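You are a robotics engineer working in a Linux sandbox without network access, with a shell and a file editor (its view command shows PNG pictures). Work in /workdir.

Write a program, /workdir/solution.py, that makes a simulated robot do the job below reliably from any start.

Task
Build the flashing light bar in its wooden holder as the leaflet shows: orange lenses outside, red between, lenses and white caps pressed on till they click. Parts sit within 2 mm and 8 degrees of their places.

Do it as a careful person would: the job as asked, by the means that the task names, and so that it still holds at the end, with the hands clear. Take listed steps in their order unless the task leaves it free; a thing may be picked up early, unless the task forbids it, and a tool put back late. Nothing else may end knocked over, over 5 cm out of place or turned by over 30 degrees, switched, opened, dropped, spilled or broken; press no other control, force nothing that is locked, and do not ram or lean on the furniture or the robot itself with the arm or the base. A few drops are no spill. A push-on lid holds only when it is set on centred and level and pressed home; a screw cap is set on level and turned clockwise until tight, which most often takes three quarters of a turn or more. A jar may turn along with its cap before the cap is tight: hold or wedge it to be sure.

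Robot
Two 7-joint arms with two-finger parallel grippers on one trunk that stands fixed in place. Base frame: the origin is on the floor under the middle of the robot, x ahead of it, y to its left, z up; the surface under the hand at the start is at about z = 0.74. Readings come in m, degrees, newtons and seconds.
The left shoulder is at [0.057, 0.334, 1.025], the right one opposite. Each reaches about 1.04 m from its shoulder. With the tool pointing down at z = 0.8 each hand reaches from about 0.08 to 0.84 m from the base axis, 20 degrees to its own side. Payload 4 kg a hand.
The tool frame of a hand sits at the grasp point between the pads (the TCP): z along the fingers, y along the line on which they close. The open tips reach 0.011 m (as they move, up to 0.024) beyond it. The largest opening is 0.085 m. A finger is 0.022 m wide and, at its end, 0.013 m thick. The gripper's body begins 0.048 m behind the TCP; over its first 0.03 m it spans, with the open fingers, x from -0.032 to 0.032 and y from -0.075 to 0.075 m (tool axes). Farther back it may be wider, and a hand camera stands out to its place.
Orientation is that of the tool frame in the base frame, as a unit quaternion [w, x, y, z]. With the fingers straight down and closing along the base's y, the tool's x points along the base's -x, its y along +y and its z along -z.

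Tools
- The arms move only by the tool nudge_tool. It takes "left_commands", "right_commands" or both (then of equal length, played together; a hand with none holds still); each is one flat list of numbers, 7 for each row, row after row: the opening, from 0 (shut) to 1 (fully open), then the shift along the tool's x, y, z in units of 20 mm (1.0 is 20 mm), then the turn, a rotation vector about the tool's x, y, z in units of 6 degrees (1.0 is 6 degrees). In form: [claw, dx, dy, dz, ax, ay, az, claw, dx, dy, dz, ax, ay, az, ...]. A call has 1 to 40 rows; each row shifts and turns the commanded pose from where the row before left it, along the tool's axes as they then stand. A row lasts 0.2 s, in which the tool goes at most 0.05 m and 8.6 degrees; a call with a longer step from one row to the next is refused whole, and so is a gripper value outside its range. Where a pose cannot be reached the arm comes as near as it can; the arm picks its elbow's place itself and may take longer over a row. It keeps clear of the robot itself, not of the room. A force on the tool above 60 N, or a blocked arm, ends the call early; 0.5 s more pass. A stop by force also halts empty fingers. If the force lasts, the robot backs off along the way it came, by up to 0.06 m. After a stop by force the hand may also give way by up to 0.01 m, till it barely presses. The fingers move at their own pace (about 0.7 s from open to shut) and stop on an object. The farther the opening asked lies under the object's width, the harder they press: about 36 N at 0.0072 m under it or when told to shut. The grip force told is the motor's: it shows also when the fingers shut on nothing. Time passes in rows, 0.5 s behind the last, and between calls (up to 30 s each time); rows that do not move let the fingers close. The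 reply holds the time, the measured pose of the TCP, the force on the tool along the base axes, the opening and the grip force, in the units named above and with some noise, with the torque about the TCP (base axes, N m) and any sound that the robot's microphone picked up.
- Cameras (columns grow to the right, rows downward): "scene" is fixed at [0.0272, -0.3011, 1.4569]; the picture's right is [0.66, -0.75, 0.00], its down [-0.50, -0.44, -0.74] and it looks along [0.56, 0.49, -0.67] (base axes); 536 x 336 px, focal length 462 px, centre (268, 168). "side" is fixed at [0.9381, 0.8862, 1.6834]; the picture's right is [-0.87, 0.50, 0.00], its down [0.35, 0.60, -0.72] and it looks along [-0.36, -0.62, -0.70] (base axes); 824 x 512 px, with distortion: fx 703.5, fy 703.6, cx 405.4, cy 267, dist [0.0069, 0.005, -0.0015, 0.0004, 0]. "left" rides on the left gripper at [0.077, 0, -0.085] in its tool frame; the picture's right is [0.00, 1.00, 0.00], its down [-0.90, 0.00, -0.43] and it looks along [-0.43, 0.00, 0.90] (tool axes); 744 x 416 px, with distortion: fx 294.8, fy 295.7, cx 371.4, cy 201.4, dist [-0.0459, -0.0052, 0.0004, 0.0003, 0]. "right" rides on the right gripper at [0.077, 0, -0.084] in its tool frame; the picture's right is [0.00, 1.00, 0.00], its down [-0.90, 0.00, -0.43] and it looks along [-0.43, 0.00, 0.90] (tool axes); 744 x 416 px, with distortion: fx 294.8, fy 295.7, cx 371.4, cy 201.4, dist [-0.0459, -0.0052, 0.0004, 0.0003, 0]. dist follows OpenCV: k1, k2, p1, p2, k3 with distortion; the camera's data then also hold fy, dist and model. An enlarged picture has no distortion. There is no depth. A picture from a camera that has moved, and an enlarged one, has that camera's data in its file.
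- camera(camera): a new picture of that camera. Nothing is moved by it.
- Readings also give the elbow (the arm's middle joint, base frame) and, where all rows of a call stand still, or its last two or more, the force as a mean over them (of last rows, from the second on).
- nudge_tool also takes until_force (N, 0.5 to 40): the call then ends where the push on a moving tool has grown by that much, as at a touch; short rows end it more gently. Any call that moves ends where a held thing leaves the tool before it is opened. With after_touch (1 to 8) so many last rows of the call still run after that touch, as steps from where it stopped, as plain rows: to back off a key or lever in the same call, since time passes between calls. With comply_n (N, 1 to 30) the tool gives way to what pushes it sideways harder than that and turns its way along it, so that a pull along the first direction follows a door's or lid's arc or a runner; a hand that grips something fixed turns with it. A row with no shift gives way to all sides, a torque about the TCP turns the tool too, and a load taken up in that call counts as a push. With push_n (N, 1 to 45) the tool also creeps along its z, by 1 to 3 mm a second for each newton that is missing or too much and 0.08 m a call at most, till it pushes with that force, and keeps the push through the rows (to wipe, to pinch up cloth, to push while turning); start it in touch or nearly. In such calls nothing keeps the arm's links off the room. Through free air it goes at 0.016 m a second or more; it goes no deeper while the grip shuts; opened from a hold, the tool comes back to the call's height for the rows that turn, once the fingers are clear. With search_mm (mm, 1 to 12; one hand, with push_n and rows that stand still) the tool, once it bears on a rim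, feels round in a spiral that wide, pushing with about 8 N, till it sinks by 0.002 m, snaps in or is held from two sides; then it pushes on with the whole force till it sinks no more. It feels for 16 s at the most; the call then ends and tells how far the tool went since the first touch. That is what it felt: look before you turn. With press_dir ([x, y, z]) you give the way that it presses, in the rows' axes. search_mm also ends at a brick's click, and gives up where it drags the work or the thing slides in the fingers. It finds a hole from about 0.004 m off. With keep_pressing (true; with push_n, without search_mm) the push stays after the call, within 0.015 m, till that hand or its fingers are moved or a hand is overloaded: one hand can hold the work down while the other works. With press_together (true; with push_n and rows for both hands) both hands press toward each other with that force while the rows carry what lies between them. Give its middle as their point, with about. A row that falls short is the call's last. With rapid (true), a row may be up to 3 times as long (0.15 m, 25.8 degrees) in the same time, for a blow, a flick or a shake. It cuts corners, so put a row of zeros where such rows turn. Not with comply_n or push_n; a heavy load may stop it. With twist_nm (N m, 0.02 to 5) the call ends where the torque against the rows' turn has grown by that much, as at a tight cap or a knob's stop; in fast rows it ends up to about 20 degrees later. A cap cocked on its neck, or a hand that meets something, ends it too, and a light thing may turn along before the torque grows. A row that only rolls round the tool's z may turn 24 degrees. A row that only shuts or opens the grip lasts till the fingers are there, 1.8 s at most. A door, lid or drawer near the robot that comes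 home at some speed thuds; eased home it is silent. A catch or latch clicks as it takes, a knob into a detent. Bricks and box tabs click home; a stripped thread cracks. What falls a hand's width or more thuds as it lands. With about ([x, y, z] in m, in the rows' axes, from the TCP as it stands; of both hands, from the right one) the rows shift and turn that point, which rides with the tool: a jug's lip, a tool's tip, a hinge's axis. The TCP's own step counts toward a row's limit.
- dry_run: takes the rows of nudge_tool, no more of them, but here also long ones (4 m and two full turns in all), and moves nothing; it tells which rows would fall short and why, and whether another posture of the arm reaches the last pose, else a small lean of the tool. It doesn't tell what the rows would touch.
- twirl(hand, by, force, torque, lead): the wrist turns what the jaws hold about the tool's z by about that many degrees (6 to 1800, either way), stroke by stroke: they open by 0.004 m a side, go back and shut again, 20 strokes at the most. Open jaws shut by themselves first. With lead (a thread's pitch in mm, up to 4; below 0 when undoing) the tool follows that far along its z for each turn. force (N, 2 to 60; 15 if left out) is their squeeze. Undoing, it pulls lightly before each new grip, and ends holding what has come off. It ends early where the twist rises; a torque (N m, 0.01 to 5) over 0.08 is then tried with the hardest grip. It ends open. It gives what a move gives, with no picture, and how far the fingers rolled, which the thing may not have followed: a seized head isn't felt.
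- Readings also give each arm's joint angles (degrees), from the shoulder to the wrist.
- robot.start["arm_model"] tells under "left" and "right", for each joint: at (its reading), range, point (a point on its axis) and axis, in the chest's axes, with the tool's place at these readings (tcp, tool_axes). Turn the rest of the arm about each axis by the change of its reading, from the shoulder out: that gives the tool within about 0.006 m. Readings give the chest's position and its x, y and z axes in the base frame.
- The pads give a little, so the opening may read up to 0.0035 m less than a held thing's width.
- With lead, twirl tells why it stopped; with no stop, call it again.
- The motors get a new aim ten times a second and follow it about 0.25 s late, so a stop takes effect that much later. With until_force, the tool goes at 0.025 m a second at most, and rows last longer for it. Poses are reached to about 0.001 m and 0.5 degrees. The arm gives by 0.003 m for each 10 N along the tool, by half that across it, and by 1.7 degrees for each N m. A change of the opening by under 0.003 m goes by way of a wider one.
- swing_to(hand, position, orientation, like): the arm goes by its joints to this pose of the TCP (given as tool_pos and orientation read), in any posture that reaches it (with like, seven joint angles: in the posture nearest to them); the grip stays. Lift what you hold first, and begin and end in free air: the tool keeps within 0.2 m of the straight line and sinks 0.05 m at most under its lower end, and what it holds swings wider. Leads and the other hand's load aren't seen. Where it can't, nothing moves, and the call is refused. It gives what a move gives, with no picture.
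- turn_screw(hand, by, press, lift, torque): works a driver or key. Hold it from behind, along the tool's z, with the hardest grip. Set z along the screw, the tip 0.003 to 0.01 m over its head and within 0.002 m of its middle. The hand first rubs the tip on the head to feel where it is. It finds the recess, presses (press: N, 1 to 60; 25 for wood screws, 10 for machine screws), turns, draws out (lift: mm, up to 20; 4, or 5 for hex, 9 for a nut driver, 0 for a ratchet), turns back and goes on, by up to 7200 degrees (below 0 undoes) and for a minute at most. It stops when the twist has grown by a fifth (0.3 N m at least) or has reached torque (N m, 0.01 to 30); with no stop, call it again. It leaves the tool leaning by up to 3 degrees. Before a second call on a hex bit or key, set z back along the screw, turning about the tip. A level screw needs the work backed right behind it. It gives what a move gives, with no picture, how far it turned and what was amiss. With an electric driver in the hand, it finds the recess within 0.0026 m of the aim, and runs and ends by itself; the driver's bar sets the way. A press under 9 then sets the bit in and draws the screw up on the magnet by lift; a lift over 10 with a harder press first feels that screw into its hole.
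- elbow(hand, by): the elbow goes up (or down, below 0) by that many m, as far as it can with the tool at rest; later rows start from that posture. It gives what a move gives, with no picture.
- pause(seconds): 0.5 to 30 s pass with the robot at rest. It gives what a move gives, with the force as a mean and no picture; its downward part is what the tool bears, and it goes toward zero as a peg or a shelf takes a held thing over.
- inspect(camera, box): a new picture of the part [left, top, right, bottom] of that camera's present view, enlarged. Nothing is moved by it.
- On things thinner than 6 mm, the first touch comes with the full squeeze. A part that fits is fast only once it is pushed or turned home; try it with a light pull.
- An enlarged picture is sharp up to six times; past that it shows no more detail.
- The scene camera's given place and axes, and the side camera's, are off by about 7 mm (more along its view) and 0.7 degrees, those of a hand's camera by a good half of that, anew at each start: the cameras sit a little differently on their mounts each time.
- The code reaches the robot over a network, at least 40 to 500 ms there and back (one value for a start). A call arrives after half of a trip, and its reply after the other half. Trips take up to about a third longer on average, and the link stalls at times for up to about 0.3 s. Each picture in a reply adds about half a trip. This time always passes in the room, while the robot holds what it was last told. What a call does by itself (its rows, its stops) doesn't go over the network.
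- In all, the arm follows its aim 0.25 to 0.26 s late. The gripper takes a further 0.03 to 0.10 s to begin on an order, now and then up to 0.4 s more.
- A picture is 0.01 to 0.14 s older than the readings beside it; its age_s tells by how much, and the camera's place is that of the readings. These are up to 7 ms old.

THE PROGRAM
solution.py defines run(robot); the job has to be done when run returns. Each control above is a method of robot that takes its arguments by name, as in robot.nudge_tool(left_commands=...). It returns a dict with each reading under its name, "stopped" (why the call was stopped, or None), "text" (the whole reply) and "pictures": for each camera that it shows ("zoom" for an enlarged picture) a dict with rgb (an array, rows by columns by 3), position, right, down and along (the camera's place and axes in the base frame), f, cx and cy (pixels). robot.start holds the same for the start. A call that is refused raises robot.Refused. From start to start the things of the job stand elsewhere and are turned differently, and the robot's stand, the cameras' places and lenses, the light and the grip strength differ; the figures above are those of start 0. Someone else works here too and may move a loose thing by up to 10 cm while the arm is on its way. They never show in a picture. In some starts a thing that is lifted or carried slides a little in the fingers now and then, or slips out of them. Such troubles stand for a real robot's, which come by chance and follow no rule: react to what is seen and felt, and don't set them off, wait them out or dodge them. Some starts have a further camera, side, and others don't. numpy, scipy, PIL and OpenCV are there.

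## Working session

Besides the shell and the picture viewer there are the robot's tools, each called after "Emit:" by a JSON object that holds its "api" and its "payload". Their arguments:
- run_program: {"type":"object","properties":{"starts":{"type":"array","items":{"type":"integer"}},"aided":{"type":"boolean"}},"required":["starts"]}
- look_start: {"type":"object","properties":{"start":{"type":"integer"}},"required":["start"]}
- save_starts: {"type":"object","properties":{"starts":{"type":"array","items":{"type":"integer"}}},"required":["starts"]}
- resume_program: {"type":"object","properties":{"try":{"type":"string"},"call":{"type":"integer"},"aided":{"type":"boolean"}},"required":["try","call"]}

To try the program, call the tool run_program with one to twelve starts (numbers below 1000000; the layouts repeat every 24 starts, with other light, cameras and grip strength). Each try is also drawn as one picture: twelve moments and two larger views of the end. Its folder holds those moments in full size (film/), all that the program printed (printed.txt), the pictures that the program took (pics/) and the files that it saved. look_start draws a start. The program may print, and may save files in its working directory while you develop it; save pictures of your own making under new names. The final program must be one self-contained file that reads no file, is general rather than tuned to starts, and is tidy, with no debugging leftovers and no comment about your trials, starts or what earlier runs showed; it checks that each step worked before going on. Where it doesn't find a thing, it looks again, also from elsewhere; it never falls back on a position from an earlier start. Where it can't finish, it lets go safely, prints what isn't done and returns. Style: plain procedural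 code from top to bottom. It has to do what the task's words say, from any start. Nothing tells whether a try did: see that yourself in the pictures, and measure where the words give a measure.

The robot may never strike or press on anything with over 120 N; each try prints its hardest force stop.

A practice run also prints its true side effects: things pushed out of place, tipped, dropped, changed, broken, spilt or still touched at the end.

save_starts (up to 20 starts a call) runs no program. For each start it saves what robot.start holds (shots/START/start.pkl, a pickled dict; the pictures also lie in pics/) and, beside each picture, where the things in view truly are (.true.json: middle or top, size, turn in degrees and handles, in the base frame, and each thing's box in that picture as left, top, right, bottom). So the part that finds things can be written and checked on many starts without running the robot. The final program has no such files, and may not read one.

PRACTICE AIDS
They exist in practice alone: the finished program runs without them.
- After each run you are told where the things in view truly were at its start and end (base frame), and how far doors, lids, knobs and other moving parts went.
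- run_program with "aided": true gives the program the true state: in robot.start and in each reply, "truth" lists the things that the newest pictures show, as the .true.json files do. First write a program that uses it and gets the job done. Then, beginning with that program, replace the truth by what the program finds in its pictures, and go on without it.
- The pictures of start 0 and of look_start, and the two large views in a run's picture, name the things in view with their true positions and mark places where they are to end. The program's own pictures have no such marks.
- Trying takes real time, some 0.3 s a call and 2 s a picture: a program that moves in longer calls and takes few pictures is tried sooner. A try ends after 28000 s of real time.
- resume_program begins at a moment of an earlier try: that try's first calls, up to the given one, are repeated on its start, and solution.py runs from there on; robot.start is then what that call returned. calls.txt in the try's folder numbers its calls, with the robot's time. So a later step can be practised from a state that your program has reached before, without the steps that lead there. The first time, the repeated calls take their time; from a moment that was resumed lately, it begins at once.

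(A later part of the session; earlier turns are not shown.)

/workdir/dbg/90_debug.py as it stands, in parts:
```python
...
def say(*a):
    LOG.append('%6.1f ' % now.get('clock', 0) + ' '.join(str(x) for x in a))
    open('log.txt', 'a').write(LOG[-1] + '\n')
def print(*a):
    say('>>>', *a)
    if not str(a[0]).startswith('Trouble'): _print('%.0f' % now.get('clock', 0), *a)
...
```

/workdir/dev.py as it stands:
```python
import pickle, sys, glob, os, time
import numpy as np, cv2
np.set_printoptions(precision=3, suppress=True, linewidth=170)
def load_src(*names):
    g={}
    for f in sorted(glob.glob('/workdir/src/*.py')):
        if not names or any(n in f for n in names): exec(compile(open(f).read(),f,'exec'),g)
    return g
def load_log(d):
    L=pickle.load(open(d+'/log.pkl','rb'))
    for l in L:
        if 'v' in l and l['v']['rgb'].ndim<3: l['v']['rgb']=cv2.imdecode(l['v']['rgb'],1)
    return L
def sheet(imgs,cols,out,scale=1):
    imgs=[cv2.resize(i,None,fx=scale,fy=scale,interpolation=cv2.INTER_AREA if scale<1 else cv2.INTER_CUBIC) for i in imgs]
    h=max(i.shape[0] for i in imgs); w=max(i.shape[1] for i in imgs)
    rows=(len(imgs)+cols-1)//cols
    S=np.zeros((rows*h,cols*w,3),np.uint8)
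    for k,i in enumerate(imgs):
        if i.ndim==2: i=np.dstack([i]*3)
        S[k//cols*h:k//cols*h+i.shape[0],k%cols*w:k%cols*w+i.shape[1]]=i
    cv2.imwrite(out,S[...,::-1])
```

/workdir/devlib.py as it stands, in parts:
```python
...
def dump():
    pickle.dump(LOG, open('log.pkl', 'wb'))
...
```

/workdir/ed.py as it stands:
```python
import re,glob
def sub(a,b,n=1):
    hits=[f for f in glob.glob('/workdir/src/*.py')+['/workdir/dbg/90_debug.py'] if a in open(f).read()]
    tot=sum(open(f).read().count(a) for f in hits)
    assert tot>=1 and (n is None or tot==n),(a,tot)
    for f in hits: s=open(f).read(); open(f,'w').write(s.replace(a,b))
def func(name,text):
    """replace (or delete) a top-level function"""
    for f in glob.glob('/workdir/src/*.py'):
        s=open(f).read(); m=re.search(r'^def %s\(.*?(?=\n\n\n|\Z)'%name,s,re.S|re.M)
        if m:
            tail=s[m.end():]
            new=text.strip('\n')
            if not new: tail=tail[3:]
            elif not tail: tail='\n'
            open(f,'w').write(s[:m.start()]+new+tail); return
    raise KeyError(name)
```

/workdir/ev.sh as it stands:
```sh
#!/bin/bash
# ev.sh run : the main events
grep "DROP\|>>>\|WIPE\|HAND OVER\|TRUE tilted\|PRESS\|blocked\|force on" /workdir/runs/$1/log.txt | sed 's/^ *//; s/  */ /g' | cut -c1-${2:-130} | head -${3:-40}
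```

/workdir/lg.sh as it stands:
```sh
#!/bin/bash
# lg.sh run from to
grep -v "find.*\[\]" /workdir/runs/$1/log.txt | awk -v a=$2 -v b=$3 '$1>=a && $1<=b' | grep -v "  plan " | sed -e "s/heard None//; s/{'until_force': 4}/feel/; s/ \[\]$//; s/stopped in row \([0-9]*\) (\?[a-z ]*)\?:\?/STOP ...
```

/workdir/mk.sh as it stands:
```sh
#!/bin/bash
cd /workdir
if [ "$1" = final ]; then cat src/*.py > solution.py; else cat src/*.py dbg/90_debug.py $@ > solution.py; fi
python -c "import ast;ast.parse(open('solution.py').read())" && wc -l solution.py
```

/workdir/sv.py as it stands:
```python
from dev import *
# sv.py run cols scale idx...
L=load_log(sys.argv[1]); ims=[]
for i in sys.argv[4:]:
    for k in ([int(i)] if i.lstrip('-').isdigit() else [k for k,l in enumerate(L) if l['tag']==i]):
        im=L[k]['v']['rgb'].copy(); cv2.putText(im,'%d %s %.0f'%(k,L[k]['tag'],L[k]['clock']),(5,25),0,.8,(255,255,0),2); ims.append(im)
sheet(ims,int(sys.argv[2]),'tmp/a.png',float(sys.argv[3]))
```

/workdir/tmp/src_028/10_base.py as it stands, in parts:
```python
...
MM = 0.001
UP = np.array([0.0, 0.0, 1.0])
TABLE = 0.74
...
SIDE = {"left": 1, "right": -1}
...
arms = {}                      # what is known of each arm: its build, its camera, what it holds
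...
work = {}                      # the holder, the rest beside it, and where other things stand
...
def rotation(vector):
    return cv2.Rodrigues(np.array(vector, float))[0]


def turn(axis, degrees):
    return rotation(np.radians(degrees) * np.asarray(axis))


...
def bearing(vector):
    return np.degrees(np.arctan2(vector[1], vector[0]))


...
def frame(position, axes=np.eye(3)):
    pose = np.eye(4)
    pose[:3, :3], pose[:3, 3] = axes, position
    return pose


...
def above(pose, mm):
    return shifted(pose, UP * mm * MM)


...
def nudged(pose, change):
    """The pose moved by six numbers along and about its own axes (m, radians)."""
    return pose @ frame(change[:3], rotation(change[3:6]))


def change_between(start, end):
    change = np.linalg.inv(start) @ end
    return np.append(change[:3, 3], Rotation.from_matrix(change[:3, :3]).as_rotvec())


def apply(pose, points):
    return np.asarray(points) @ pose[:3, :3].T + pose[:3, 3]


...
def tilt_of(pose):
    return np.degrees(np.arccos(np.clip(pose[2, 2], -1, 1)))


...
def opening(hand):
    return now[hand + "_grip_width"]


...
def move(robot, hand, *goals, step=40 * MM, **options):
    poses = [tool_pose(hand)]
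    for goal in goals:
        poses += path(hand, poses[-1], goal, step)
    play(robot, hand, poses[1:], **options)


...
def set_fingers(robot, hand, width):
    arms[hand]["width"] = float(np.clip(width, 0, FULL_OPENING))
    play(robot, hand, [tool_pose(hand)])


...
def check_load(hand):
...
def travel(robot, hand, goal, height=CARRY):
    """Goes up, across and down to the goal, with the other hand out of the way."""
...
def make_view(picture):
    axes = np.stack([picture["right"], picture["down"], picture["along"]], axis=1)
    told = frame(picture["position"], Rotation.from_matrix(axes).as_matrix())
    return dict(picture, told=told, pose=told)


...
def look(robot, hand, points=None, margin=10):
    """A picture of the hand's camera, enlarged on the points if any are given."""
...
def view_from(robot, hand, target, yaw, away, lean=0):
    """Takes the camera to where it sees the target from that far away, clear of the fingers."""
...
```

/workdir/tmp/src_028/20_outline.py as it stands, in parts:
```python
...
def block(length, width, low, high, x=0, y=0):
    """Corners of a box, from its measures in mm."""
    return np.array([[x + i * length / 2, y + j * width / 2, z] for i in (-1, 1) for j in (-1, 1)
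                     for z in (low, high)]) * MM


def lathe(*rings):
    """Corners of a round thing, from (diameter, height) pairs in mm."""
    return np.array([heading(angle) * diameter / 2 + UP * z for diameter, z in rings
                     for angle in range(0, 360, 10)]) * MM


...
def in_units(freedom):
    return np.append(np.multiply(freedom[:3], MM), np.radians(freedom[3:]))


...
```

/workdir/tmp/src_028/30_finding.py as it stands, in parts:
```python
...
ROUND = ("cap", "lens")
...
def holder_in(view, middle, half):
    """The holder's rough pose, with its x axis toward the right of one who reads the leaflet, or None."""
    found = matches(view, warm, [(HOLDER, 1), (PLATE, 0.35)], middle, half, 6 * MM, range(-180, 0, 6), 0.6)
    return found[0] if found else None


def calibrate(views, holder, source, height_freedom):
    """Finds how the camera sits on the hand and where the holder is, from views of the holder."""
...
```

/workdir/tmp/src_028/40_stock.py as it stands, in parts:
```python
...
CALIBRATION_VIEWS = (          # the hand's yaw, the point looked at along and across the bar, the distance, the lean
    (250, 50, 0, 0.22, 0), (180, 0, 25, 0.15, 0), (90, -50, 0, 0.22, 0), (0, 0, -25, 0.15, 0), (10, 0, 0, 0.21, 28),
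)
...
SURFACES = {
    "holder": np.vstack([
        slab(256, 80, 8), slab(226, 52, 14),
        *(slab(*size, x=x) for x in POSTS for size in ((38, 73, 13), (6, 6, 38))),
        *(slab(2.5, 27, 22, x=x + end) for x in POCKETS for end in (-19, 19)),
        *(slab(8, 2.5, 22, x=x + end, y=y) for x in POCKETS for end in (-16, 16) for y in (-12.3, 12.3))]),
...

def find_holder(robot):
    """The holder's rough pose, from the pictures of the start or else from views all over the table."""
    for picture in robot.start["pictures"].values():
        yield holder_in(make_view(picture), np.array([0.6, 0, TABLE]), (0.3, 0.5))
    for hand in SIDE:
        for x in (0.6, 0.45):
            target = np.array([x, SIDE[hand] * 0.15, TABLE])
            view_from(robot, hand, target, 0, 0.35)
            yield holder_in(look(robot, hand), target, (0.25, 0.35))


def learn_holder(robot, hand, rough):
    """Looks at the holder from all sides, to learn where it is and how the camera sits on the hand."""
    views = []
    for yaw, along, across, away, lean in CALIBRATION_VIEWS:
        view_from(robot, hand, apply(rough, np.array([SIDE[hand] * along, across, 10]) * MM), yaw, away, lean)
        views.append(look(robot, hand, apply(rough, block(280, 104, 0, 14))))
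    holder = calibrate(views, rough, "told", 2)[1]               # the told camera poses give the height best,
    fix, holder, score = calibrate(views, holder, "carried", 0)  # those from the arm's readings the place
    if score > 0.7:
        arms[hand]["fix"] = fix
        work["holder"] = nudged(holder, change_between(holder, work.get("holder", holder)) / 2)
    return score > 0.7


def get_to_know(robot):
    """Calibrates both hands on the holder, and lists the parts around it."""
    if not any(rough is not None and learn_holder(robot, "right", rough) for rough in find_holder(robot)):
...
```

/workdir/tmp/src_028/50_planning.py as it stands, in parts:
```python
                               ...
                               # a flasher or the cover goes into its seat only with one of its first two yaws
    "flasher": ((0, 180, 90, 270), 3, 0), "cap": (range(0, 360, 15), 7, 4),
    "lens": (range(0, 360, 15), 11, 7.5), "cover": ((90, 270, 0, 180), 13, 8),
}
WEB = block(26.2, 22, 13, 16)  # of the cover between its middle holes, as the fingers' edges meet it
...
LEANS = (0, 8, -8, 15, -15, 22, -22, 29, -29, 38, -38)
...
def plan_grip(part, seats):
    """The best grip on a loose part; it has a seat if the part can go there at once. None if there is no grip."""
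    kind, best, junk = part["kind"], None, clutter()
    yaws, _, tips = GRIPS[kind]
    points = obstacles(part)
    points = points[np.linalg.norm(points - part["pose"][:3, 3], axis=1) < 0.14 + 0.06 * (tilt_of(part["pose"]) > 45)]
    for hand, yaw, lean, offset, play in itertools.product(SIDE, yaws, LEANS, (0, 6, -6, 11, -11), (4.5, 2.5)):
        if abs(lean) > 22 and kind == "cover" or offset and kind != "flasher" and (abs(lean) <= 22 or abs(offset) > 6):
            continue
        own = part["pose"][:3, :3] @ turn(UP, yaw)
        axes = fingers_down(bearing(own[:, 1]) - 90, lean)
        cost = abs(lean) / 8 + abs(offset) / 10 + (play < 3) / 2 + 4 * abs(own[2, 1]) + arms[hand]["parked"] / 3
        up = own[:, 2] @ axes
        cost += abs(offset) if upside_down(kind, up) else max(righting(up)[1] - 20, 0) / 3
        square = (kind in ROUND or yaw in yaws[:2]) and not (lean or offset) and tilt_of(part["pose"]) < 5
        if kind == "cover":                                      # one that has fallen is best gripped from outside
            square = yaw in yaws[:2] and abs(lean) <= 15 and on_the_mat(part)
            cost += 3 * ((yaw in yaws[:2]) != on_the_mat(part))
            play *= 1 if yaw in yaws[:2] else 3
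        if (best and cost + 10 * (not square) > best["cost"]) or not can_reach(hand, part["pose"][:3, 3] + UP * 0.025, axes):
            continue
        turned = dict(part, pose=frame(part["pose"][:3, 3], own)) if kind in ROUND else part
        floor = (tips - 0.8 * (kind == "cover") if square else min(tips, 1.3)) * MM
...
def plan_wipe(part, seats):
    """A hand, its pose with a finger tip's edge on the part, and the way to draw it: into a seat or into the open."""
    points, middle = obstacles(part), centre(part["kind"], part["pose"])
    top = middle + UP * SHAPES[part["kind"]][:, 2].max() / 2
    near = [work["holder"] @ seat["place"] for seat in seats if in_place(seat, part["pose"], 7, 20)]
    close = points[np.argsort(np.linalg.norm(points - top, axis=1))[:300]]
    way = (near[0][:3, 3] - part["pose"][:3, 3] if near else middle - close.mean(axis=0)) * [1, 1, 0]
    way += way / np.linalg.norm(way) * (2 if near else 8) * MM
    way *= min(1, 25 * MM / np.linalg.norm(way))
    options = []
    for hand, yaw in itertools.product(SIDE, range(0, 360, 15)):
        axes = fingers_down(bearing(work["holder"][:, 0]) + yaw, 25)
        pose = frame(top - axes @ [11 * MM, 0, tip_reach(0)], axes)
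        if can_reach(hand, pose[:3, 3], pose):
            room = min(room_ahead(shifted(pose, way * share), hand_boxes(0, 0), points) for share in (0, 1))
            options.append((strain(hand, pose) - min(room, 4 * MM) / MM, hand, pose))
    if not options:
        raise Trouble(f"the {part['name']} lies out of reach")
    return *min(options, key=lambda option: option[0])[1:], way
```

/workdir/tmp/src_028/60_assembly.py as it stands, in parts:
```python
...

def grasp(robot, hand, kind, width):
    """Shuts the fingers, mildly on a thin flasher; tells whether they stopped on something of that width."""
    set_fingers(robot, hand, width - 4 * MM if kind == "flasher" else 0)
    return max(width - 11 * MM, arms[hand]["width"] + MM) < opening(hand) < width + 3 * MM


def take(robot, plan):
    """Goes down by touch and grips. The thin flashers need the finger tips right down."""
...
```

```bash
cd /workdir; python - <<'E'
from ed import *
func('find_holder','''
def find_holder(robot):
    """The holder's rough pose, from the pictures of the start or else from views all over the table."""
    for picture in sorted(robot.start["pictures"].values(), key=lambda picture: picture["position"][2]):
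        yield holder_in(make_view(picture), np.array([0.6, 0, TABLE]), (0.3, 0.5))
    for hand in SIDE:
        for x in (0.6, 0.45):
            target = np.array([x, SIDE[hand] * 0.15, TABLE])
            view_from(robot, hand, target, 0, 0.35)
            yield holder_in(look(robot, hand), target, (0.25, 0.35))
''')
func('learn_holder','''
def learn_holder(robot, hand, rough):
    """Looks at the holder from all sides, to learn where it is and how the camera sits on the hand."""
    views = []
    for yaw, along, across, away, lean in CALIBRATION_VIEWS:
        view_from(robot, hand, apply(rough, np.array([SIDE[hand] * along, across, 10]) * MM), yaw, away, lean)
        views.append(look(robot, hand, apply(rough, block(280, 104, 0, 14))))
    guesses = [rough] + [holder_in(view, rough[:3, 3], (0.05, 0.05)) for view in views[::2]]
    fits = [calibrate(views, guess, "told", 2) for guess in guesses if guess is not None]
    holder = max(fits, key=lambda fit: fit[2])[1]                # the told camera poses give the height best,
    fix, holder, score = calibrate(views, holder, "carried", 0)  # those from the arm's readings the place
    if score > 0.77:
        arms[hand]["fix"] = fix
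        work["holder"] = nudged(holder, change_between(holder, work.get("holder", holder)) / 2)
    return score > 0.77
''')
E
cat > t10.py <<'E'
from dev import *
g=load_src()
for d in ['runs/028_start97']:
    L=load_log(d); W=pickle.load(open(d+'/work.pkl','rb')); H=W['holder']; H[1,3]=-.072; H[0,3]=.655
    views=[l['v'] for l in L[:5]]
    G=[H]+[g['holder_in'](v,H[:3,3],(.05,.05)) for v in views[::2]]
    for h in G:
        r=g['calibrate'](views,h,'told',2); print(h[:3,3],r[1][:3,3],r[2])
E
python t10.py; ./ev.sh 028_start74 120 14; python sv.py runs/028_start74 3 .6 look_again; grep -n "look #" runs/028_start74/log.txt | sed -n '18,32p' | tr '\n' ' '
```

```text
[ 0.655 -0.072  0.741] [ 0.674 -0.077  0.741] 0.7069486404833837
[ 0.673 -0.042  0.741] [ 0.674 -0.045  0.74 ] 0.9165829145728643
[ 0.679 -0.048  0.741] [ 0.674 -0.045  0.74 ] 0.9165829145728643
[ 0.679 -0.048  0.741] [ 0.674 -0.045  0.74 ] 0.9165829145728643
210.5 DROP flasher [82.5 155.6 56.0]
212.2 >>> Trouble: the flasher slipped out of the fingers
257.1 >>> Trouble: the flasher slipped out of the fingers
262.2 >>> Trouble: the left arm fell short of a pose
266.4 WIPE flasher [-8.4 -20.8 13.4] left yaw 105 [5.5 -6.5 0.0]
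293.9 WIPE flasher [-7.3 -22.3 16.1] left yaw 90 [6.6 -5.5 0.0]
306.9 WIPE flasher [-6.5 -21.1 14.3] left yaw 105 [3.2 -8.0 0.0]
320.6 WIPE flasher [-6.0 -21.7 14.7] left yaw 105 [3.6 -7.9 0.0]
332.0 WIPE flasher [-5.6 -21.0 14.1] left yaw 105 [3.3 -8.0 0.0]
344.2 WIPE flasher [-5.7 -21.3 14.7] left yaw 105 [4.9 -7.3 0.0]
356.6 WIPE flasher [-4.8 -20.8 14.6] left yaw 105 [4.6 -7.6 0.0]
369.5 WIPE flasher [-4.7 -20.9 14.4] left yaw 105 [3.9 -7.9 0.0]
382.6 WIPE flasher [-5.0 -21.8 13.8] left yaw 105 [5.7 -6.2 0.0]
395.2 WIPE flasher [-4.1 -22.2 14.6] left yaw 105 [7.3 -4.0 0.0]
161: 171.7 look #17 look_again 171: 183.9 look #18 check_grip 189: 199.2 look #19 look_again 203: 219.2 look #20 survey 215: 243.1 look #21 look_again 229: 266.4 look #22 survey 241: 293.9 look #23 look_again 253: 306.9 look #24 look_again 265: 320.6 look #25 look_again 275: 332.0 look #26 look_again 285: 344.2 look #27 look_again 295: 356.6 look #28 look_again 305: 369.5 look #29 look_again 315: 382.6 look #30 look_again 325: 395.2 look #31 look_again 
```

```bash
cd /workdir; ./lg.sh 028_start74 243 296 170; python sv.py runs/028_start74 2 .8 22 23 26 31
```

```text
243.1 look #21 look_again
243.1 find flasher ['[87.8 183.6 -1.9] y32 t2 q0.85'] t 1.1
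243.1 TAKE flasher left
247.7 L feel miss [-0.6 0.9 -4.7] F [0.7, 0.3, 0.6] w 30.2/0N 
249.0 L feel miss [1.0 -0.4 1.4] F [-0.9, -1.5, 0.8] w 30.2/0N 
249.8 L feel miss [0.2 0.1 -0.0] F [0.5, -0.6, 2.3] w 30.3/1N 
250.9 L {} miss [-1.2 0.4 0.6] F [-0.5, -1.1, 2.9] w 20.9/10N 
252.1 took w 20.9 grip [0.6 0.0 23.6]
252.1 FIT flasher 0.024
252.1 carry 56 to [-0.0 -23.4 55.6] yaw 90 lean 0
257.1 >>> Trouble: the flasher slipped out of the fingers
257.9 L {} miss [3.4 -0.8 -146.3] F [0.4, 0.0, 2.0] w 17.0/0N STOP1 the held thing left the tool
262.2 >>> Trouble: the left arm fell short of a pose
266.4 look #22 survey
266.4 find flasher ['[-0.1 23.2 13.0] y-90 t1 q0.82', '[-8.4 -20.8 13.4] y-46 t20 q0.80'] t 10.4
266.4 SEEN flasher [-3.2 -8.4 -0.6](10.1 18.2 41.7) False
266.4 SEEN flasher [-51.2 -8.4 -0.6](10.1 18.2 41.7) False
266.4 SEEN flasher [-3.2 -8.4 -0.6](10.1 18.2 41.7) False
266.4 SEEN flasher [-51.2 -8.4 -0.6](10.1 18.2 41.7) False
266.4 SEEN flasher [-3.2 -8.4 -0.6](10.1 18.2 41.7) False
266.4 SEEN flasher [-51.2 -8.4 -0.6](10.1 18.2 41.7) False
266.4 WIPE flasher [-8.4 -20.8 13.4] left yaw 105 [5.5 -6.5 0.0]
289.5 L feel miss [0.9 -1.6 6.7] F [0.3, 0.3, 1.8] w 0.0/11N STOP9
291.6 L {'push_n': 4} miss [-0.1 1.6 -1.2] F [-1.3, 0.6, 3.7] w 0.0/11N 
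293.9 look #23 look_again
293.9 find flasher ['[-7.3 -22.3 16.1] y-47 t12 q0.79'] t 1.5
293.9 SEEN flasher [-1.7 -7.3 2.1](2.2 12.1 42.6) False
293.9 SEEN flasher [-49.7 -7.3 2.1](2.2 12.1 42.6) False
293.9 SEEN flasher [-1.7 -7.3 2.1](2.2 12.1 42.6) False
293.9 SEEN flasher [-49.7 -7.3 2.1](2.2 12.1 42.6) False
293.9 SEEN flasher [-1.7 -7.3 2.1](2.2 12.1 42.6) False
293.9 SEEN flasher [-49.7 -7.3 2.1](2.2 12.1 42.6) False
293.9 WIPE flasher [-7.3 -22.3 16.1] left yaw 90 [6.6 -5.5 0.0]
```

View /workdir/tmp/a.png

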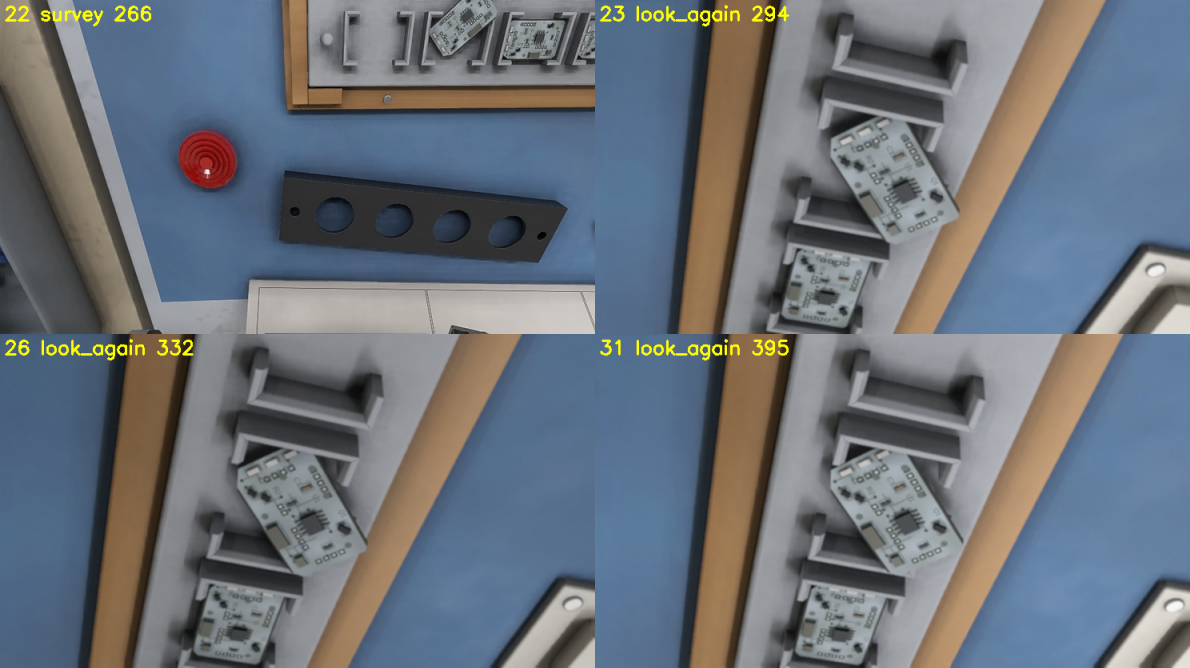

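```bash
cd /workdir; cat > t11.py <<'E'
from dev import *
from scipy.optimize import linprog
from multiprocessing import Pool
g=load_src(); globals().update({k:g[k] for k in 'frame turn UP MM apply slab SURFACES lathe rotation tilt_of bearing'.split()})
S=pickle.load(open('shots/2/start.pkl','rb'))
class R: start=S
g['set_up_arms'](R)
W=pickle.load(open('runs/028_start74/work.pkl','rb')); g['work'].update(W); H=W['holder']
Hm=np.zeros((700,400)); 
def box(l,w,h,x=0,y=0): 
    s=Hm[int(350+2*(x-l/2)):int(350+2*(x+l/2))+1,int(200+2*(y-w/2)):int(200+2*(y+w/2))+1]; s[:]=np.maximum(s,h)
box(256,80,8); box(226,52,14)
for x in (-104,104): box(38,73,13,x); box(6,6,38,x)
for x in (-72,-24,24,72):
    for e in (-1,1):
        box(2.5,27,22,x+19*e)
        for y in (-12.3,12.3): box(8,2.5,22,x+16*e,y)
B=np.vstack([np.stack(np.meshgrid(np.linspace(-17,17,35),np.linspace(-10.5,10.5,22),[3.6]),-1).reshape(-1,3),lathe((20,0),(15,0),(10,0),(5,0))/MM])
def rest(x,y,yaw):
    P=B@turn(UP,yaw).T; h=Hm[np.int32(350+2*(P[:,0]+x)),np.int32(200+2*(P[:,1]+y))]
    r=linprog([1,0,0],A_ub=-np.c_[np.ones(len(P)),P[:,:2]],b_ub=P[:,2]-h,bounds=[(0,60),(-.7,.7),(-.7,.7)]); z,a,b=r.x
    n=np.array([-a,-b,1]); n/=np.linalg.norm(n); ax=np.cross(UP,n)
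    return frame(np.array([x,y,z])*MM,rotation(ax/max(np.linalg.norm(ax),1e-9)*np.arccos(n[2]))@turn(UP,yaw))
seats=[{'name':'flasher','place':frame([x*MM,0,14*MM]),'part':None} for x in (-72,-24)]
def one(k):
    rng=np.random.default_rng(k); x,y,yaw=-24+rng.uniform(-24,24),rng.uniform(-25,25),rng.uniform(-90,90)*(1 if k%2 else .5)
    p=rest(x,y,yaw); part={'kind':'flasher','name':'flasher','pose':H@p,'failed':[],'laid':[]}
    g['parts'][:]=[part]; t=time.time(); plan=g['plan_grip'](part,seats); t=time.time()-t
    if plan: 
        L=np.linalg.inv(part['pose'])@plan['pose']
    return k,x,y,yaw,p[2,3]/MM,tilt_of(p),plan and (round(plan['cost']),round(bearing(L[:,1])),round(180-tilt_of(plan['pose'])),round(plan['width']/MM)),t
if __name__=='__main__':
    with Pool(os.cpu_count()) as P: R_=P.map(one,range(int(sys.argv[1])))
    bad=[r for r in R_ if not r[6]]
    print(len(bad),'of',len(R_),'no plan; time',np.mean([r[-1] for r in R_]),max(r[-1] for r in R_))
    for r in bad[:25]: print('%d x%.0f y%.0f yaw%.0f z%.1f t%.0f'%(r[0],r[1]+24,*r[2:6]))
    pickle.dump(R_,open('tmp/t11.pkl','wb'))
E
nproc; OMP_NUM_THREADS=1 python t11.py 200
```

```text
2
17 of 200 no plan; time 0.9276179957389832 1.7070202827453613
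12 x-12 y22 yaw-28 z16.5 t33
16 x3 y-3 yaw-37 z16.0 t11
31 x19 y-22 yaw31 z16.7 t32
45 x4 y1 yaw47 z15.9 t11
57 x9 y-2 yaw61 z18.2 t23
69 x4 y1 yaw66 z15.9 t11
72 x16 y-25 yaw-24 z14.4 t20
73 x-0 y-10 yaw-42 z18.4 t0
87 x3 y14 yaw-59 z18.0 t22
120 x17 y-22 yaw-22 z16.4 t33
136 x-18 y-21 yaw-35 z16.8 t33
151 x-0 y-7 yaw38 z18.4 t0
156 x-17 y-25 yaw-36 z14.4 t20
165 x-2 y4 yaw49 z18.4 t0
168 x-11 y-23 yaw29 z15.7 t34
170 x14 y23 yaw32 z16.2 t32
192 x8 y5 yaw-44 z18.5 t24
```

```bash
cd /workdir; python - <<'E'
from ed import *
sub('''    "flasher": ((0, 180, 90, 270), 3, 0), "cap": (range(0, 360, 15), 7, 4),
    "lens": (range(0, 360, 15), 11, 7.5), "cover": ((90, 270, 0, 180), 13, 8),
''','''    "flasher": ((0, 180, 90, 270, *(yaw for yaw in range(0, 360, 15) if yaw % 90)), 3, 0),
    "cover": ((90, 270, 0, 180), 13, 8), "cap": (range(0, 360, 15), 7, 4), "lens": (range(0, 360, 15), 11, 7.5),
''')
sub('''itertools.product(SIDE, yaws, LEANS, (0, 6, -6, 11, -11), (4.5, 2.5)):
''','''itertools.product(SIDE, yaws, LEANS, (0, 6, -6, 11, -11), (4.5, 2.5)):
''')
sub("for hand, yaw, lean, offset, play in itertools.product(SIDE, yaws, LEANS,","for yaw, hand, lean, offset, play in itertools.product(yaws, SIDE, LEANS,")
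sub('''        square = (kind in ROUND or yaw in yaws[:2])''','''        cost += 8 * (kind == "flasher" and yaw % 90 > 0)         # a slanting grip turns it as the fingers shut
        square = (kind in ROUND or yaw in yaws[:2])''')
E
OMP_NUM_THREADS=1 python t11.py 200; python -c "
import pickle
R=pickle.load(open('tmp/t11.pkl','rb'))
for k in (12,16,31,45,57,69,72,73,87,120,136,151,156,165,168,170,192): print(k,R[k][6],end='; ')"
```

```text
0 of 200 no plan; time 1.9212997937202454 8.719974994659424
12 (25, 30, 0, 40); 16 (26, -46, 0, 39); 31 (25, -30, 0, 40); 45 (25, -134, 0, 39); 57 (25, -151, 0, 40); 69 (25, -149, 0, 40); 72 (25, 29, 0, 40); 73 (29, -30, 0, 39); 87 (28, -44, 15, 39); 120 (25, 28, 0, 40); 136 (25, 31, 0, 40); 151 (29, -150, 0, 39); 156 (25, 44, 0, 39); 165 (24, -135, 0, 39); 168 (25, -30, 0, 40); 170 (25, -31, 0, 40); 192 (25, -43, 0, 39); 
```

```bash
cd /workdir; python - <<'E'
from ed import *
func('grasp','''
def grasp(robot, hand, kind, width):
    """Shuts the fingers, mildly on a thin flasher; tells whether they stopped on something of about that width."""
    aim = 0 if kind != "flasher" else 30 * MM if 33 * MM < width < 36 * MM else 17 * MM
    set_fingers(robot, hand, aim)
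    return (aim + MM if aim else width - 11 * MM) < opening(hand) < width + 3 * MM
''')
sub('''    way *= min(1, 25 * MM / np.linalg.norm(way))
''','''    way = turn(UP, 137.5 * max(len(part["failed"]) - 2, 0)) @ way * min(1, 25 * MM / np.linalg.norm(way))
''')
sub("         # a slanting grip turns it as the fingers shut","")
E
cat > dbg/x6.py <<'E'

rng = np.random.default_rng(int(time.time() * 1000) % 100000)
DONE = []
_fit6 = fit_in
def fit_in(robot, hand, seat, goal):
    load = arms[hand]['load']
    if load['part']['kind'] != 'flasher' or len(DONE) >= 6 or DONE.count(seat['place'][0, 3]) >= 2:
        return _fit6(robot, hand, seat, goal)
    DONE.append(seat['place'][0, 3])
    bad = above(nudged(goal, in_units((rng.uniform(-8, 8), rng.uniform(-12, 12), 0, 0, 0, rng.choice([-1, 1]) * rng.uniform(25, 65)))), 14) @ np.linalg.inv(load['grip'])
    travel(robot, hand, bad)
    w = arms[hand]['width']; set_fingers(robot, hand, .035); move(robot, hand, above(bad, 30)); set_fingers(robot, hand, w)
    say('DROP askew'); check_load(hand)
STEPS = STEPS[:1]
E
./mk.sh dbg/x6.py; ./ev.sh 028_start83 130 40
```

```text
1577 solution.py
152.3 TRUE tilted flasher unit [0.628, 0.173, 0.743] -96.0 180
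152.3 DROP flasher [9.3 91.0 71.0]
154.0 >>> Trouble: the flasher slipped out of the fingers
278.5 DROP flasher [-3.2 24.4 55.3]
280.4 >>> Trouble: the flasher slipped out of the fingers
438.4 TRUE tilted flasher unit [0.627, 0.173, 0.762] -97.0 179
449.3 TRUE tilted flasher unit [0.672, 0.292, 0.771] -6.0 128
451.2 TRUE tilted flasher unit [0.674, 0.29, 0.752] -6.0 127
452.2 TRUE tilted flasher unit [0.674, 0.285, 0.743] -5.0 180
467.6 TRUE tilted flasher unit [0.673, 0.283, 0.763] -7.0 177
467.6 HAND OVER
474.1 TRUE tilted flasher unit [0.502, -0.019, 1.059] -127.0 91
566.2 DROP cover [0.7 -3.1 79.2]
568.3 >>> Trouble: the cover slipped out of the fingers
632.9 DROP cover [-1.8 0.1 77.5]
634.8 >>> Trouble: the cover slipped out of the fingers
814.2 TRUE tilted black front cover [0.679, 0.096, 0.748] -90.0 180
814.2 DROP cover [110.5 -19.1 75.3]
817.4 >>> Trouble: the cover slipped out of the fingers
841.9 >>> Trouble: the fingers did not close on the cover as they should
864.8 >>> Trouble: the fingers did not close on the cover as they should
890.0 >>> Trouble: the fingers did not close on the cover as they should
912.8 >>> Trouble: the fingers did not close on the cover as they should
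935.6 >>> Trouble: the fingers did not close on the cover as they should
962.5 TRUE tilted black front cover [0.678, 0.097, 0.767] -90.0 180
966.9 TRUE tilted black front cover [0.674, 0.098, 0.767] -90.0 180
968.8 TRUE tilted black front cover [0.673, 0.099, 0.748] -90.0 180
982.8 >>> Trouble: the fingers did not close on the cover as they should
1005.8 >>> Trouble: the fingers did not close on the cover as they should
1028.4 >>> Trouble: the fingers did not close on the cover as they should
1050.7 >>> Trouble: the fingers did not close on the cover as they should
1074.0 >>> Trouble: the fingers did not close on the cover as they should
1104.9 TRUE tilted black front cover [0.664, 0.152, 0.766] -90.0 180
1106.9 TRUE tilted black front cover [0.667, 0.156, 0.748] -90.0 180
1121.3 >>> Trouble: the fingers did not close on the cover as they should
1148.1 >>> Trouble: the fingers did not close on the cover as they should
1171.4 >>> Trouble: the fingers did not close on the cover as they should
1193.8 >>> Trouble: the fingers did not close on the cover as they should
1216.2 >>> Trouble: the fingers did not close on the cover as they should
1241.8 TRUE tilted black front cover [0.668, 0.156, 0.767] -90.0 180
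```

Emit:
{"api": "run_program", "payload": {"starts": [97,98], "aided": true}}

```text
start 97: the program ran to its end; ended at 3709 s after 1107 calls; force stops 0; side effects: bar back on the floor; bar module3 on the floor; bar module4 on the floor; picture: runs/029_start97/film.png
truly, at the start (base frame, m): flasher unit middle [0.539, 0.255, 0.743], turned 26.0 degrees; flasher unit middle [0.851, 0.136, 0.743], turned -32.0 degrees; flasher unit middle [0.523, 0.209, 0.743], turned 5.0 degrees; flasher unit middle [0.52, -0.007, 0.743], turned 136.0 degrees; black front cover middle [0.826, -0.095, 0.748], turned -82.0 degrees; white post cap middle [0.738, 0.08, 0.747], turned -61.0 degrees; white post cap middle [0.757, 0.12, 0.747], turned -129.0 degrees; orange lens middle [0.558, -0.186, 0.75], turned -96.0 degrees; red lens middle [0.573, -0.122, 0.75], turned 62.0 degrees; red lens middle [0.705, -0.209, 0.75], turned -86.0 degrees; orange lens middle [0.551, -0.266, 0.75], turned -79.0 degrees; red signal lamp middle [0.54, 0.31, 0.752], turned -89.0 degrees; teal round cell middle [0.6, 0.295, 0.751], turned -90.0 degrees; green signal lamp middle [0.54, 0.36, 0.752], turned -85.0 degrees; teal round cell middle [0.65, 0.295, 0.751], turned -90.0 degrees; blue relay middle [0.547, 0.412, 0.758], turned -95.0 degrees
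truly, at the end (base frame, m): flasher unit middle [0.674, -0.071, 0.751], turned -90.0 degrees; flasher unit middle [0.684, -0.102, 0.751], turned 31.0 degrees; flasher unit middle [0.129, -0.077, 0.003], turned -9.0 degrees; flasher unit middle [0.32, -0.233, 0.003], turned 112.0 degrees; black front cover middle [0.826, -0.095, 0.748], turned -82.0 degrees; white post cap middle [0.738, 0.08, 0.747], turned -61.0 degrees; white post cap middle [0.757, 0.12, 0.747], turned -129.0 degrees; orange lens middle [0.558, -0.186, 0.75], turned -96.0 degrees; red lens middle [0.551, -0.128, 0.75], turned 67.0 degrees; red lens middle [0.705, -0.209, 0.75], turned -86.0 degrees; orange lens middle [0.551, -0.266, 0.75], turned -79.0 degrees; blue relay middle [0.547, 0.412, 0.758], turned -95.0 degrees; yellow fuse carrier middle [0.547, 0.46, 0.752], turned -86.0 degrees; green signal lamp middle [0.54, 0.36, 0.752], turned -85.0 degrees; brown probe block middle [0.547, 0.505, 0.752], turned -92.0 degrees; red signal lamp middle [0.54, 0.31, 0.752], turned -89.0 degrees
3704 Not done: flasher
3708 verdict no truth

start 98: the program ran to its end; ended at 3568 s after 1613 calls; force stops 0; side effects: none; picture: runs/029_start98/film.png
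truly, at the start (base frame, m): flasher unit middle [0.518, 0.27, 0.755], turned 34.0 degrees; flasher unit middle [0.681, 0.263, 0.743], turned -14.0 degrees; flasher unit middle [0.765, 0.257, 0.743], turned 37.0 degrees; flasher unit middle [0.589, 0.365, 0.743], turned -176.0 degrees; black front cover middle [0.749, 0.082, 0.748], turned 82.0 degrees; white post cap middle [0.588, 0.325, 0.747], turned -56.0 degrees; white post cap middle [0.63, 0.268, 0.747], turned -79.0 degrees; orange lens middle [0.515, -0.041, 0.75], turned -75.0 degrees; red lens middle [0.505, 0.038, 0.75], turned 67.0 degrees; red lens middle [0.696, -0.079, 0.75], turned 133.0 degrees; orange lens middle [0.484, -0.111, 0.75], turned -64.0 degrees; grey back plate middle [0.625, 0.105, 0.763], turned -90.0 degrees; red signal lamp middle [0.49, 0.46, 0.752], turned -89.0 degrees; teal round cell middle [0.551, 0.445, 0.751], turned -90.0 degrees; green signal lamp middle [0.49, 0.51, 0.752], turned -85.0 degrees; yellow t-shirt middle [0.579, -0.325, 0.778]
truly, at the end (base frame, m): flasher unit middle [0.626, 0.032, 0.757], turned -89.0 degrees; flasher unit middle [0.626, 0.176, 0.757], turned -90.0 degrees; flasher unit middle [0.626, 0.081, 0.757], turned -90.0 degrees; flasher unit middle [0.625, 0.129, 0.757], turned -90.0 degrees; black front cover middle [0.749, 0.082, 0.748], turned 82.0 degrees; white post cap middle [0.588, 0.325, 0.747], turned -56.0 degrees; white post cap middle [0.63, 0.268, 0.747], turned -79.0 degrees; orange lens middle [0.515, -0.041, 0.75], turned -75.0 degrees; red lens middle [0.505, 0.038, 0.75], turned 67.0 degrees; red lens middle [0.696, -0.079, 0.75], turned 133.0 degrees; orange lens middle [0.484, -0.111, 0.75], turned -64.0 degrees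; grey back plate middle [0.626, 0.104, 0.763], turned -90.0 degrees; yellow t-shirt middle [0.579, -0.325, 0.778]; spacer sleeve middle [0.68, 0.408, 0.756], turned -90.0 degrees; leaflet middle [0.914, 0.142, 0.873], turned -93.0 degrees; teal round cell middle [0.6, 0.445, 0.751], turned -90.0 degrees
3563 The light bar is built.
3567 verdict GOOD
```

```bash
cd /workdir; ./ev.sh 029_start97 120 45; echo; ./ev.sh 029_start98 120 400 | cut -d' ' -f2- | sed 's/\[.*//' | sort | uniq -c | sort -rn | head
```

```text
140.1 DROP askew
140.1 >>> Trouble: the flasher slipped out of the fingers
218.6 DROP askew
218.6 >>> Trouble: the flasher slipped out of the fingers
221.5 WIPE flasher [2.2 75.2 14.5] right yaw -270 [-0.4 -9.4 0.0]
258.5 WIPE flasher [1.7 74.9 13.6] right yaw -270 [-0.7 -9.1 0.0]
369.6 >>> Trouble: the flasher did not go into its place
429.6 >>> Trouble: the flasher did not go into its place
490.4 >>> Trouble: the flasher did not go into its place
550.0 >>> Trouble: the flasher did not go into its place
609.8 >>> Trouble: the flasher did not go into its place
672.1 >>> Trouble: the flasher did not go into its place
735.3 >>> Trouble: the flasher did not go into its place
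796.4 >>> Trouble: the flasher did not go into its place
867.5 >>> Trouble: the flasher did not go into its place
937.1 >>> Trouble: the flasher did not go into its place
1006.3 >>> Trouble: the flasher did not go into its place
1076.6 >>> Trouble: the flasher slipped out of the fingers
1109.0 >>> Trouble: the fingers met something on the way to the flasher
1131.3 >>> Trouble: the fingers met something on the way to the flasher
1131.3 WIPE flasher [4.8 71.5 19.2] left yaw 45 [-6.7 0.7 0.0]
1291.8 DROP askew
1291.8 >>> Trouble: the flasher slipped out of the fingers
1366.6 DROP askew
1366.6 >>> Trouble: the flasher slipped out of the fingers
1405.6 >>> Trouble: the fingers did not close on the flasher as they should
1534.1 DROP askew
1534.1 >>> Trouble: the flasher slipped out of the fingers
1579.6 >>> Trouble: the fingers did not close on the flasher as they should
1607.6 >>> Trouble: the fingers did not close on the flasher as they should
1670.0 >>> Trouble: the flasher is not where it was seen
1707.2 >>> Trouble: the fingers met something on the way to the flasher
1719.3 >>> Trouble: the flasher is not where it was seen
1743.8 >>> Trouble: the fingers met something on the way to the flasher
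1753.5 >>> Trouble: the flasher is not where it was seen
1909.8 >>> Trouble: the fingers met something on the way to the flasher
1919.7 >>> Trouble: the flasher is not where it was seen
2009.0 TRUE tilted flasher unit [0.599, -0.118, 0.768] -88.0 61
2009.0 TRUE tilted flasher unit [0.609, -0.263, 0.759] -83.0 139
2009.0 >>> Trouble: the fingers met something on the way to the flasher
2016.5 >>> Trouble: the flasher is not where it was seen
2053.9 TRUE tilted flasher unit [0.617, -0.258, 0.755] -84.0 171
2055.3 >>> Trouble: the fingers met something on the way to the flasher
2072.5 TRUE tilted flasher unit [0.617, -0.253, 0.754] -83.0 172
2074.0 TRUE tilted flasher unit [0.617, -0.252, 0.759] -83.0 177

     46 >>> Trouble: the flasher did not go into its place
      6 DROP askew
      6 >>> Trouble: the flasher slipped out of the fingers
      1 >>> verdict GOOD
      1 >>> Trouble: the flasher sits askew in the fingers
      1 >>> Trouble: the flasher is not where it was seen
      1 >>> Trouble: the fingers did not close on the flasher as they should
      1 >>> The light bar is built.
```

View /workdir/runs/029_start97/film.png

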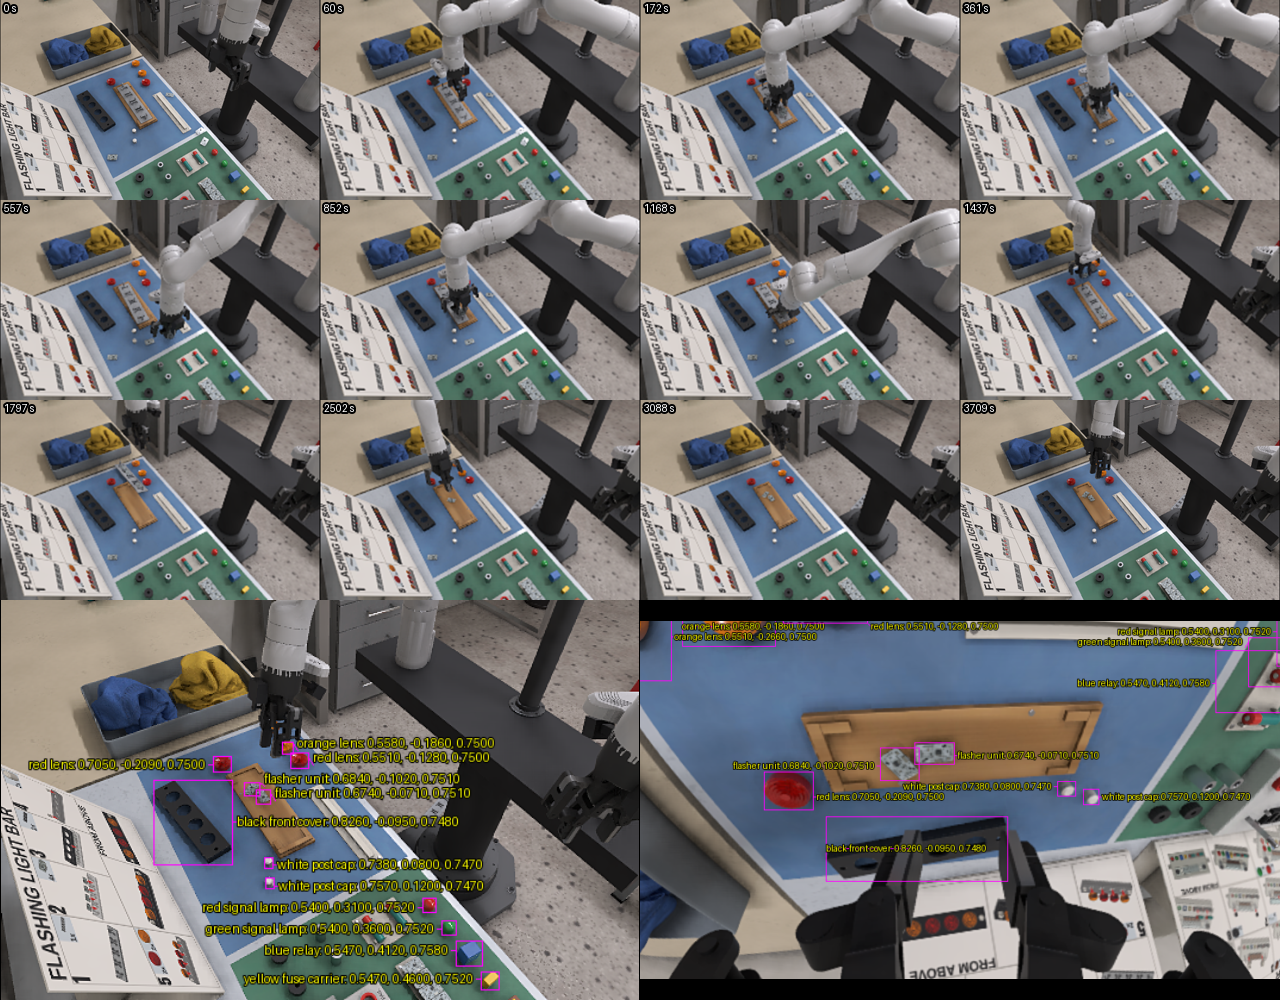

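```bash
cd /workdir; grep calibrate runs/029_start98/log.txt | cut -c1-110; ./ev.sh 029_start98 60 14 | tr '\n' ';'; echo; grep "FIT\|fitted" runs/029_start98/log.txt | awk '{printf "%d %s %s; ", $1,$2,$4}' | cut -c1-900
```

```text
  36.5 calibrate [-0.5 -2.8 -8.9](0.0 -0.5 -0.3) [625.6 106.0 740.8] -89.98 score 0.92 t 0.4
  36.5 calibrate [-0.5 -2.8 -8.9](0.0 -0.5 -0.3) [625.6 106.0 740.8] -89.98 score 0.92 t 0.4
  36.5 calibrate [-0.5 -2.8 -8.9](0.0 -0.5 -0.3) [625.6 106.0 740.8] -89.98 score 0.92 t 0.4
  36.5 calibrate [-0.5 -2.8 -8.9](0.0 -0.5 -0.3) [625.6 106.0 740.8] -89.98 score 0.92 t 0.5
  36.5 calibrate [-2.1 -3.5 -9.0](-0.1 -0.3 -0.7) [625.0 105.0 740.8] -89.51 score 0.92 t 0.5
  76.9 calibrate [-1.2 4.3 2.2](0.0 -0.3 0.2) [624.0 104.6 740.7] -90.05 score 0.94 t 0.4
  76.9 calibrate [-1.2 4.3 2.2](0.0 -0.3 0.2) [624.0 104.6 740.7] -90.05 score 0.94 t 0.4
  76.9 calibrate [-1.2 4.3 2.2](0.0 -0.3 0.2) [624.0 104.6 740.7] -90.05 score 0.94 t 0.4
  76.9 calibrate [-1.2 4.3 2.2](0.0 -0.3 0.2) [624.0 104.6 740.7] -90.05 score 0.94 t 0.4
  76.9 calibrate [-0.8 5.5 2.5](0.1 -0.3 0.2) [625.1 104.8 740.7] -90.03 score 0.90 t 0.5
139.9 DROP askew;139.9 >>> Trouble: the flasher slipped out of the fingers;210.8 >>> Trouble: the fingers did not close on the flasher ;236.0 DROP askew;236.0 >>> Trouble: the flasher slipped out of the fingers;344.6 DROP askew;344.6 >>> Trouble: the flasher slipped out of the fingers;367.9 DROP askew;367.9 >>> Trouble: the flasher slipped out of the fingers;458.1 >>> Trouble: the flasher did not go into its place;513.8 >>> Trouble: the flasher did not go into its place;570.3 >>> Trouble: the flasher did not go into its place;632.2 >>> Trouble: the flasher did not go into its place;690.0 >>> Trouble: the flasher did not go into its place;
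303 FIT -0.07200000000000001; 318 fitted ; 431 FIT -0.024; 484 FIT -0.024; 539 FIT -0.024; 597 FIT -0.024; 657 FIT -0.024; 715 FIT -0.024; 772 FIT -0.024; 834 FIT -0.024; 895 FIT -0.024; 954 FIT -0.024; 1014 FIT -0.024; 1073 FIT -0.024; 1134 FIT -0.024; 1195 FIT -0.024; 1256 FIT -0.024; 1316 FIT -0.024; 1384 FIT -0.024; 1448 FIT -0.024; 1512 FIT -0.024; 1574 FIT -0.024; 1632 FIT -0.024; 1691 FIT -0.024; 1752 FIT -0.024; 1814 FIT -0.024; 1847 FIT -0.024; 1908 FIT -0.024; 1969 FIT -0.024; 2028 FIT -0.024; 2087 FIT -0.024; 2148 FIT -0.024; 2209 FIT -0.024; 2271 FIT -0.024; 2333 FIT -0.024; 2392 FIT -0.024; 2451 FIT -0.024; 2512 FIT -0.024; 2574 FIT -0.024; 2634 FIT -0.024; 2697 FIT -0.024; 2758 FIT -0.024; 2818 FIT -0.024; 2882 FIT -0.024; 2945 FIT -0.024; 3006 FIT -0.024; 3068 FIT -0.024; 3133 FIT -0.024; 3197 FIT -0.024; 3368 FIT -0.024; 3381 fitted ; 3429 FIT 0.024; 3448 fitted ; 3532 FI
```

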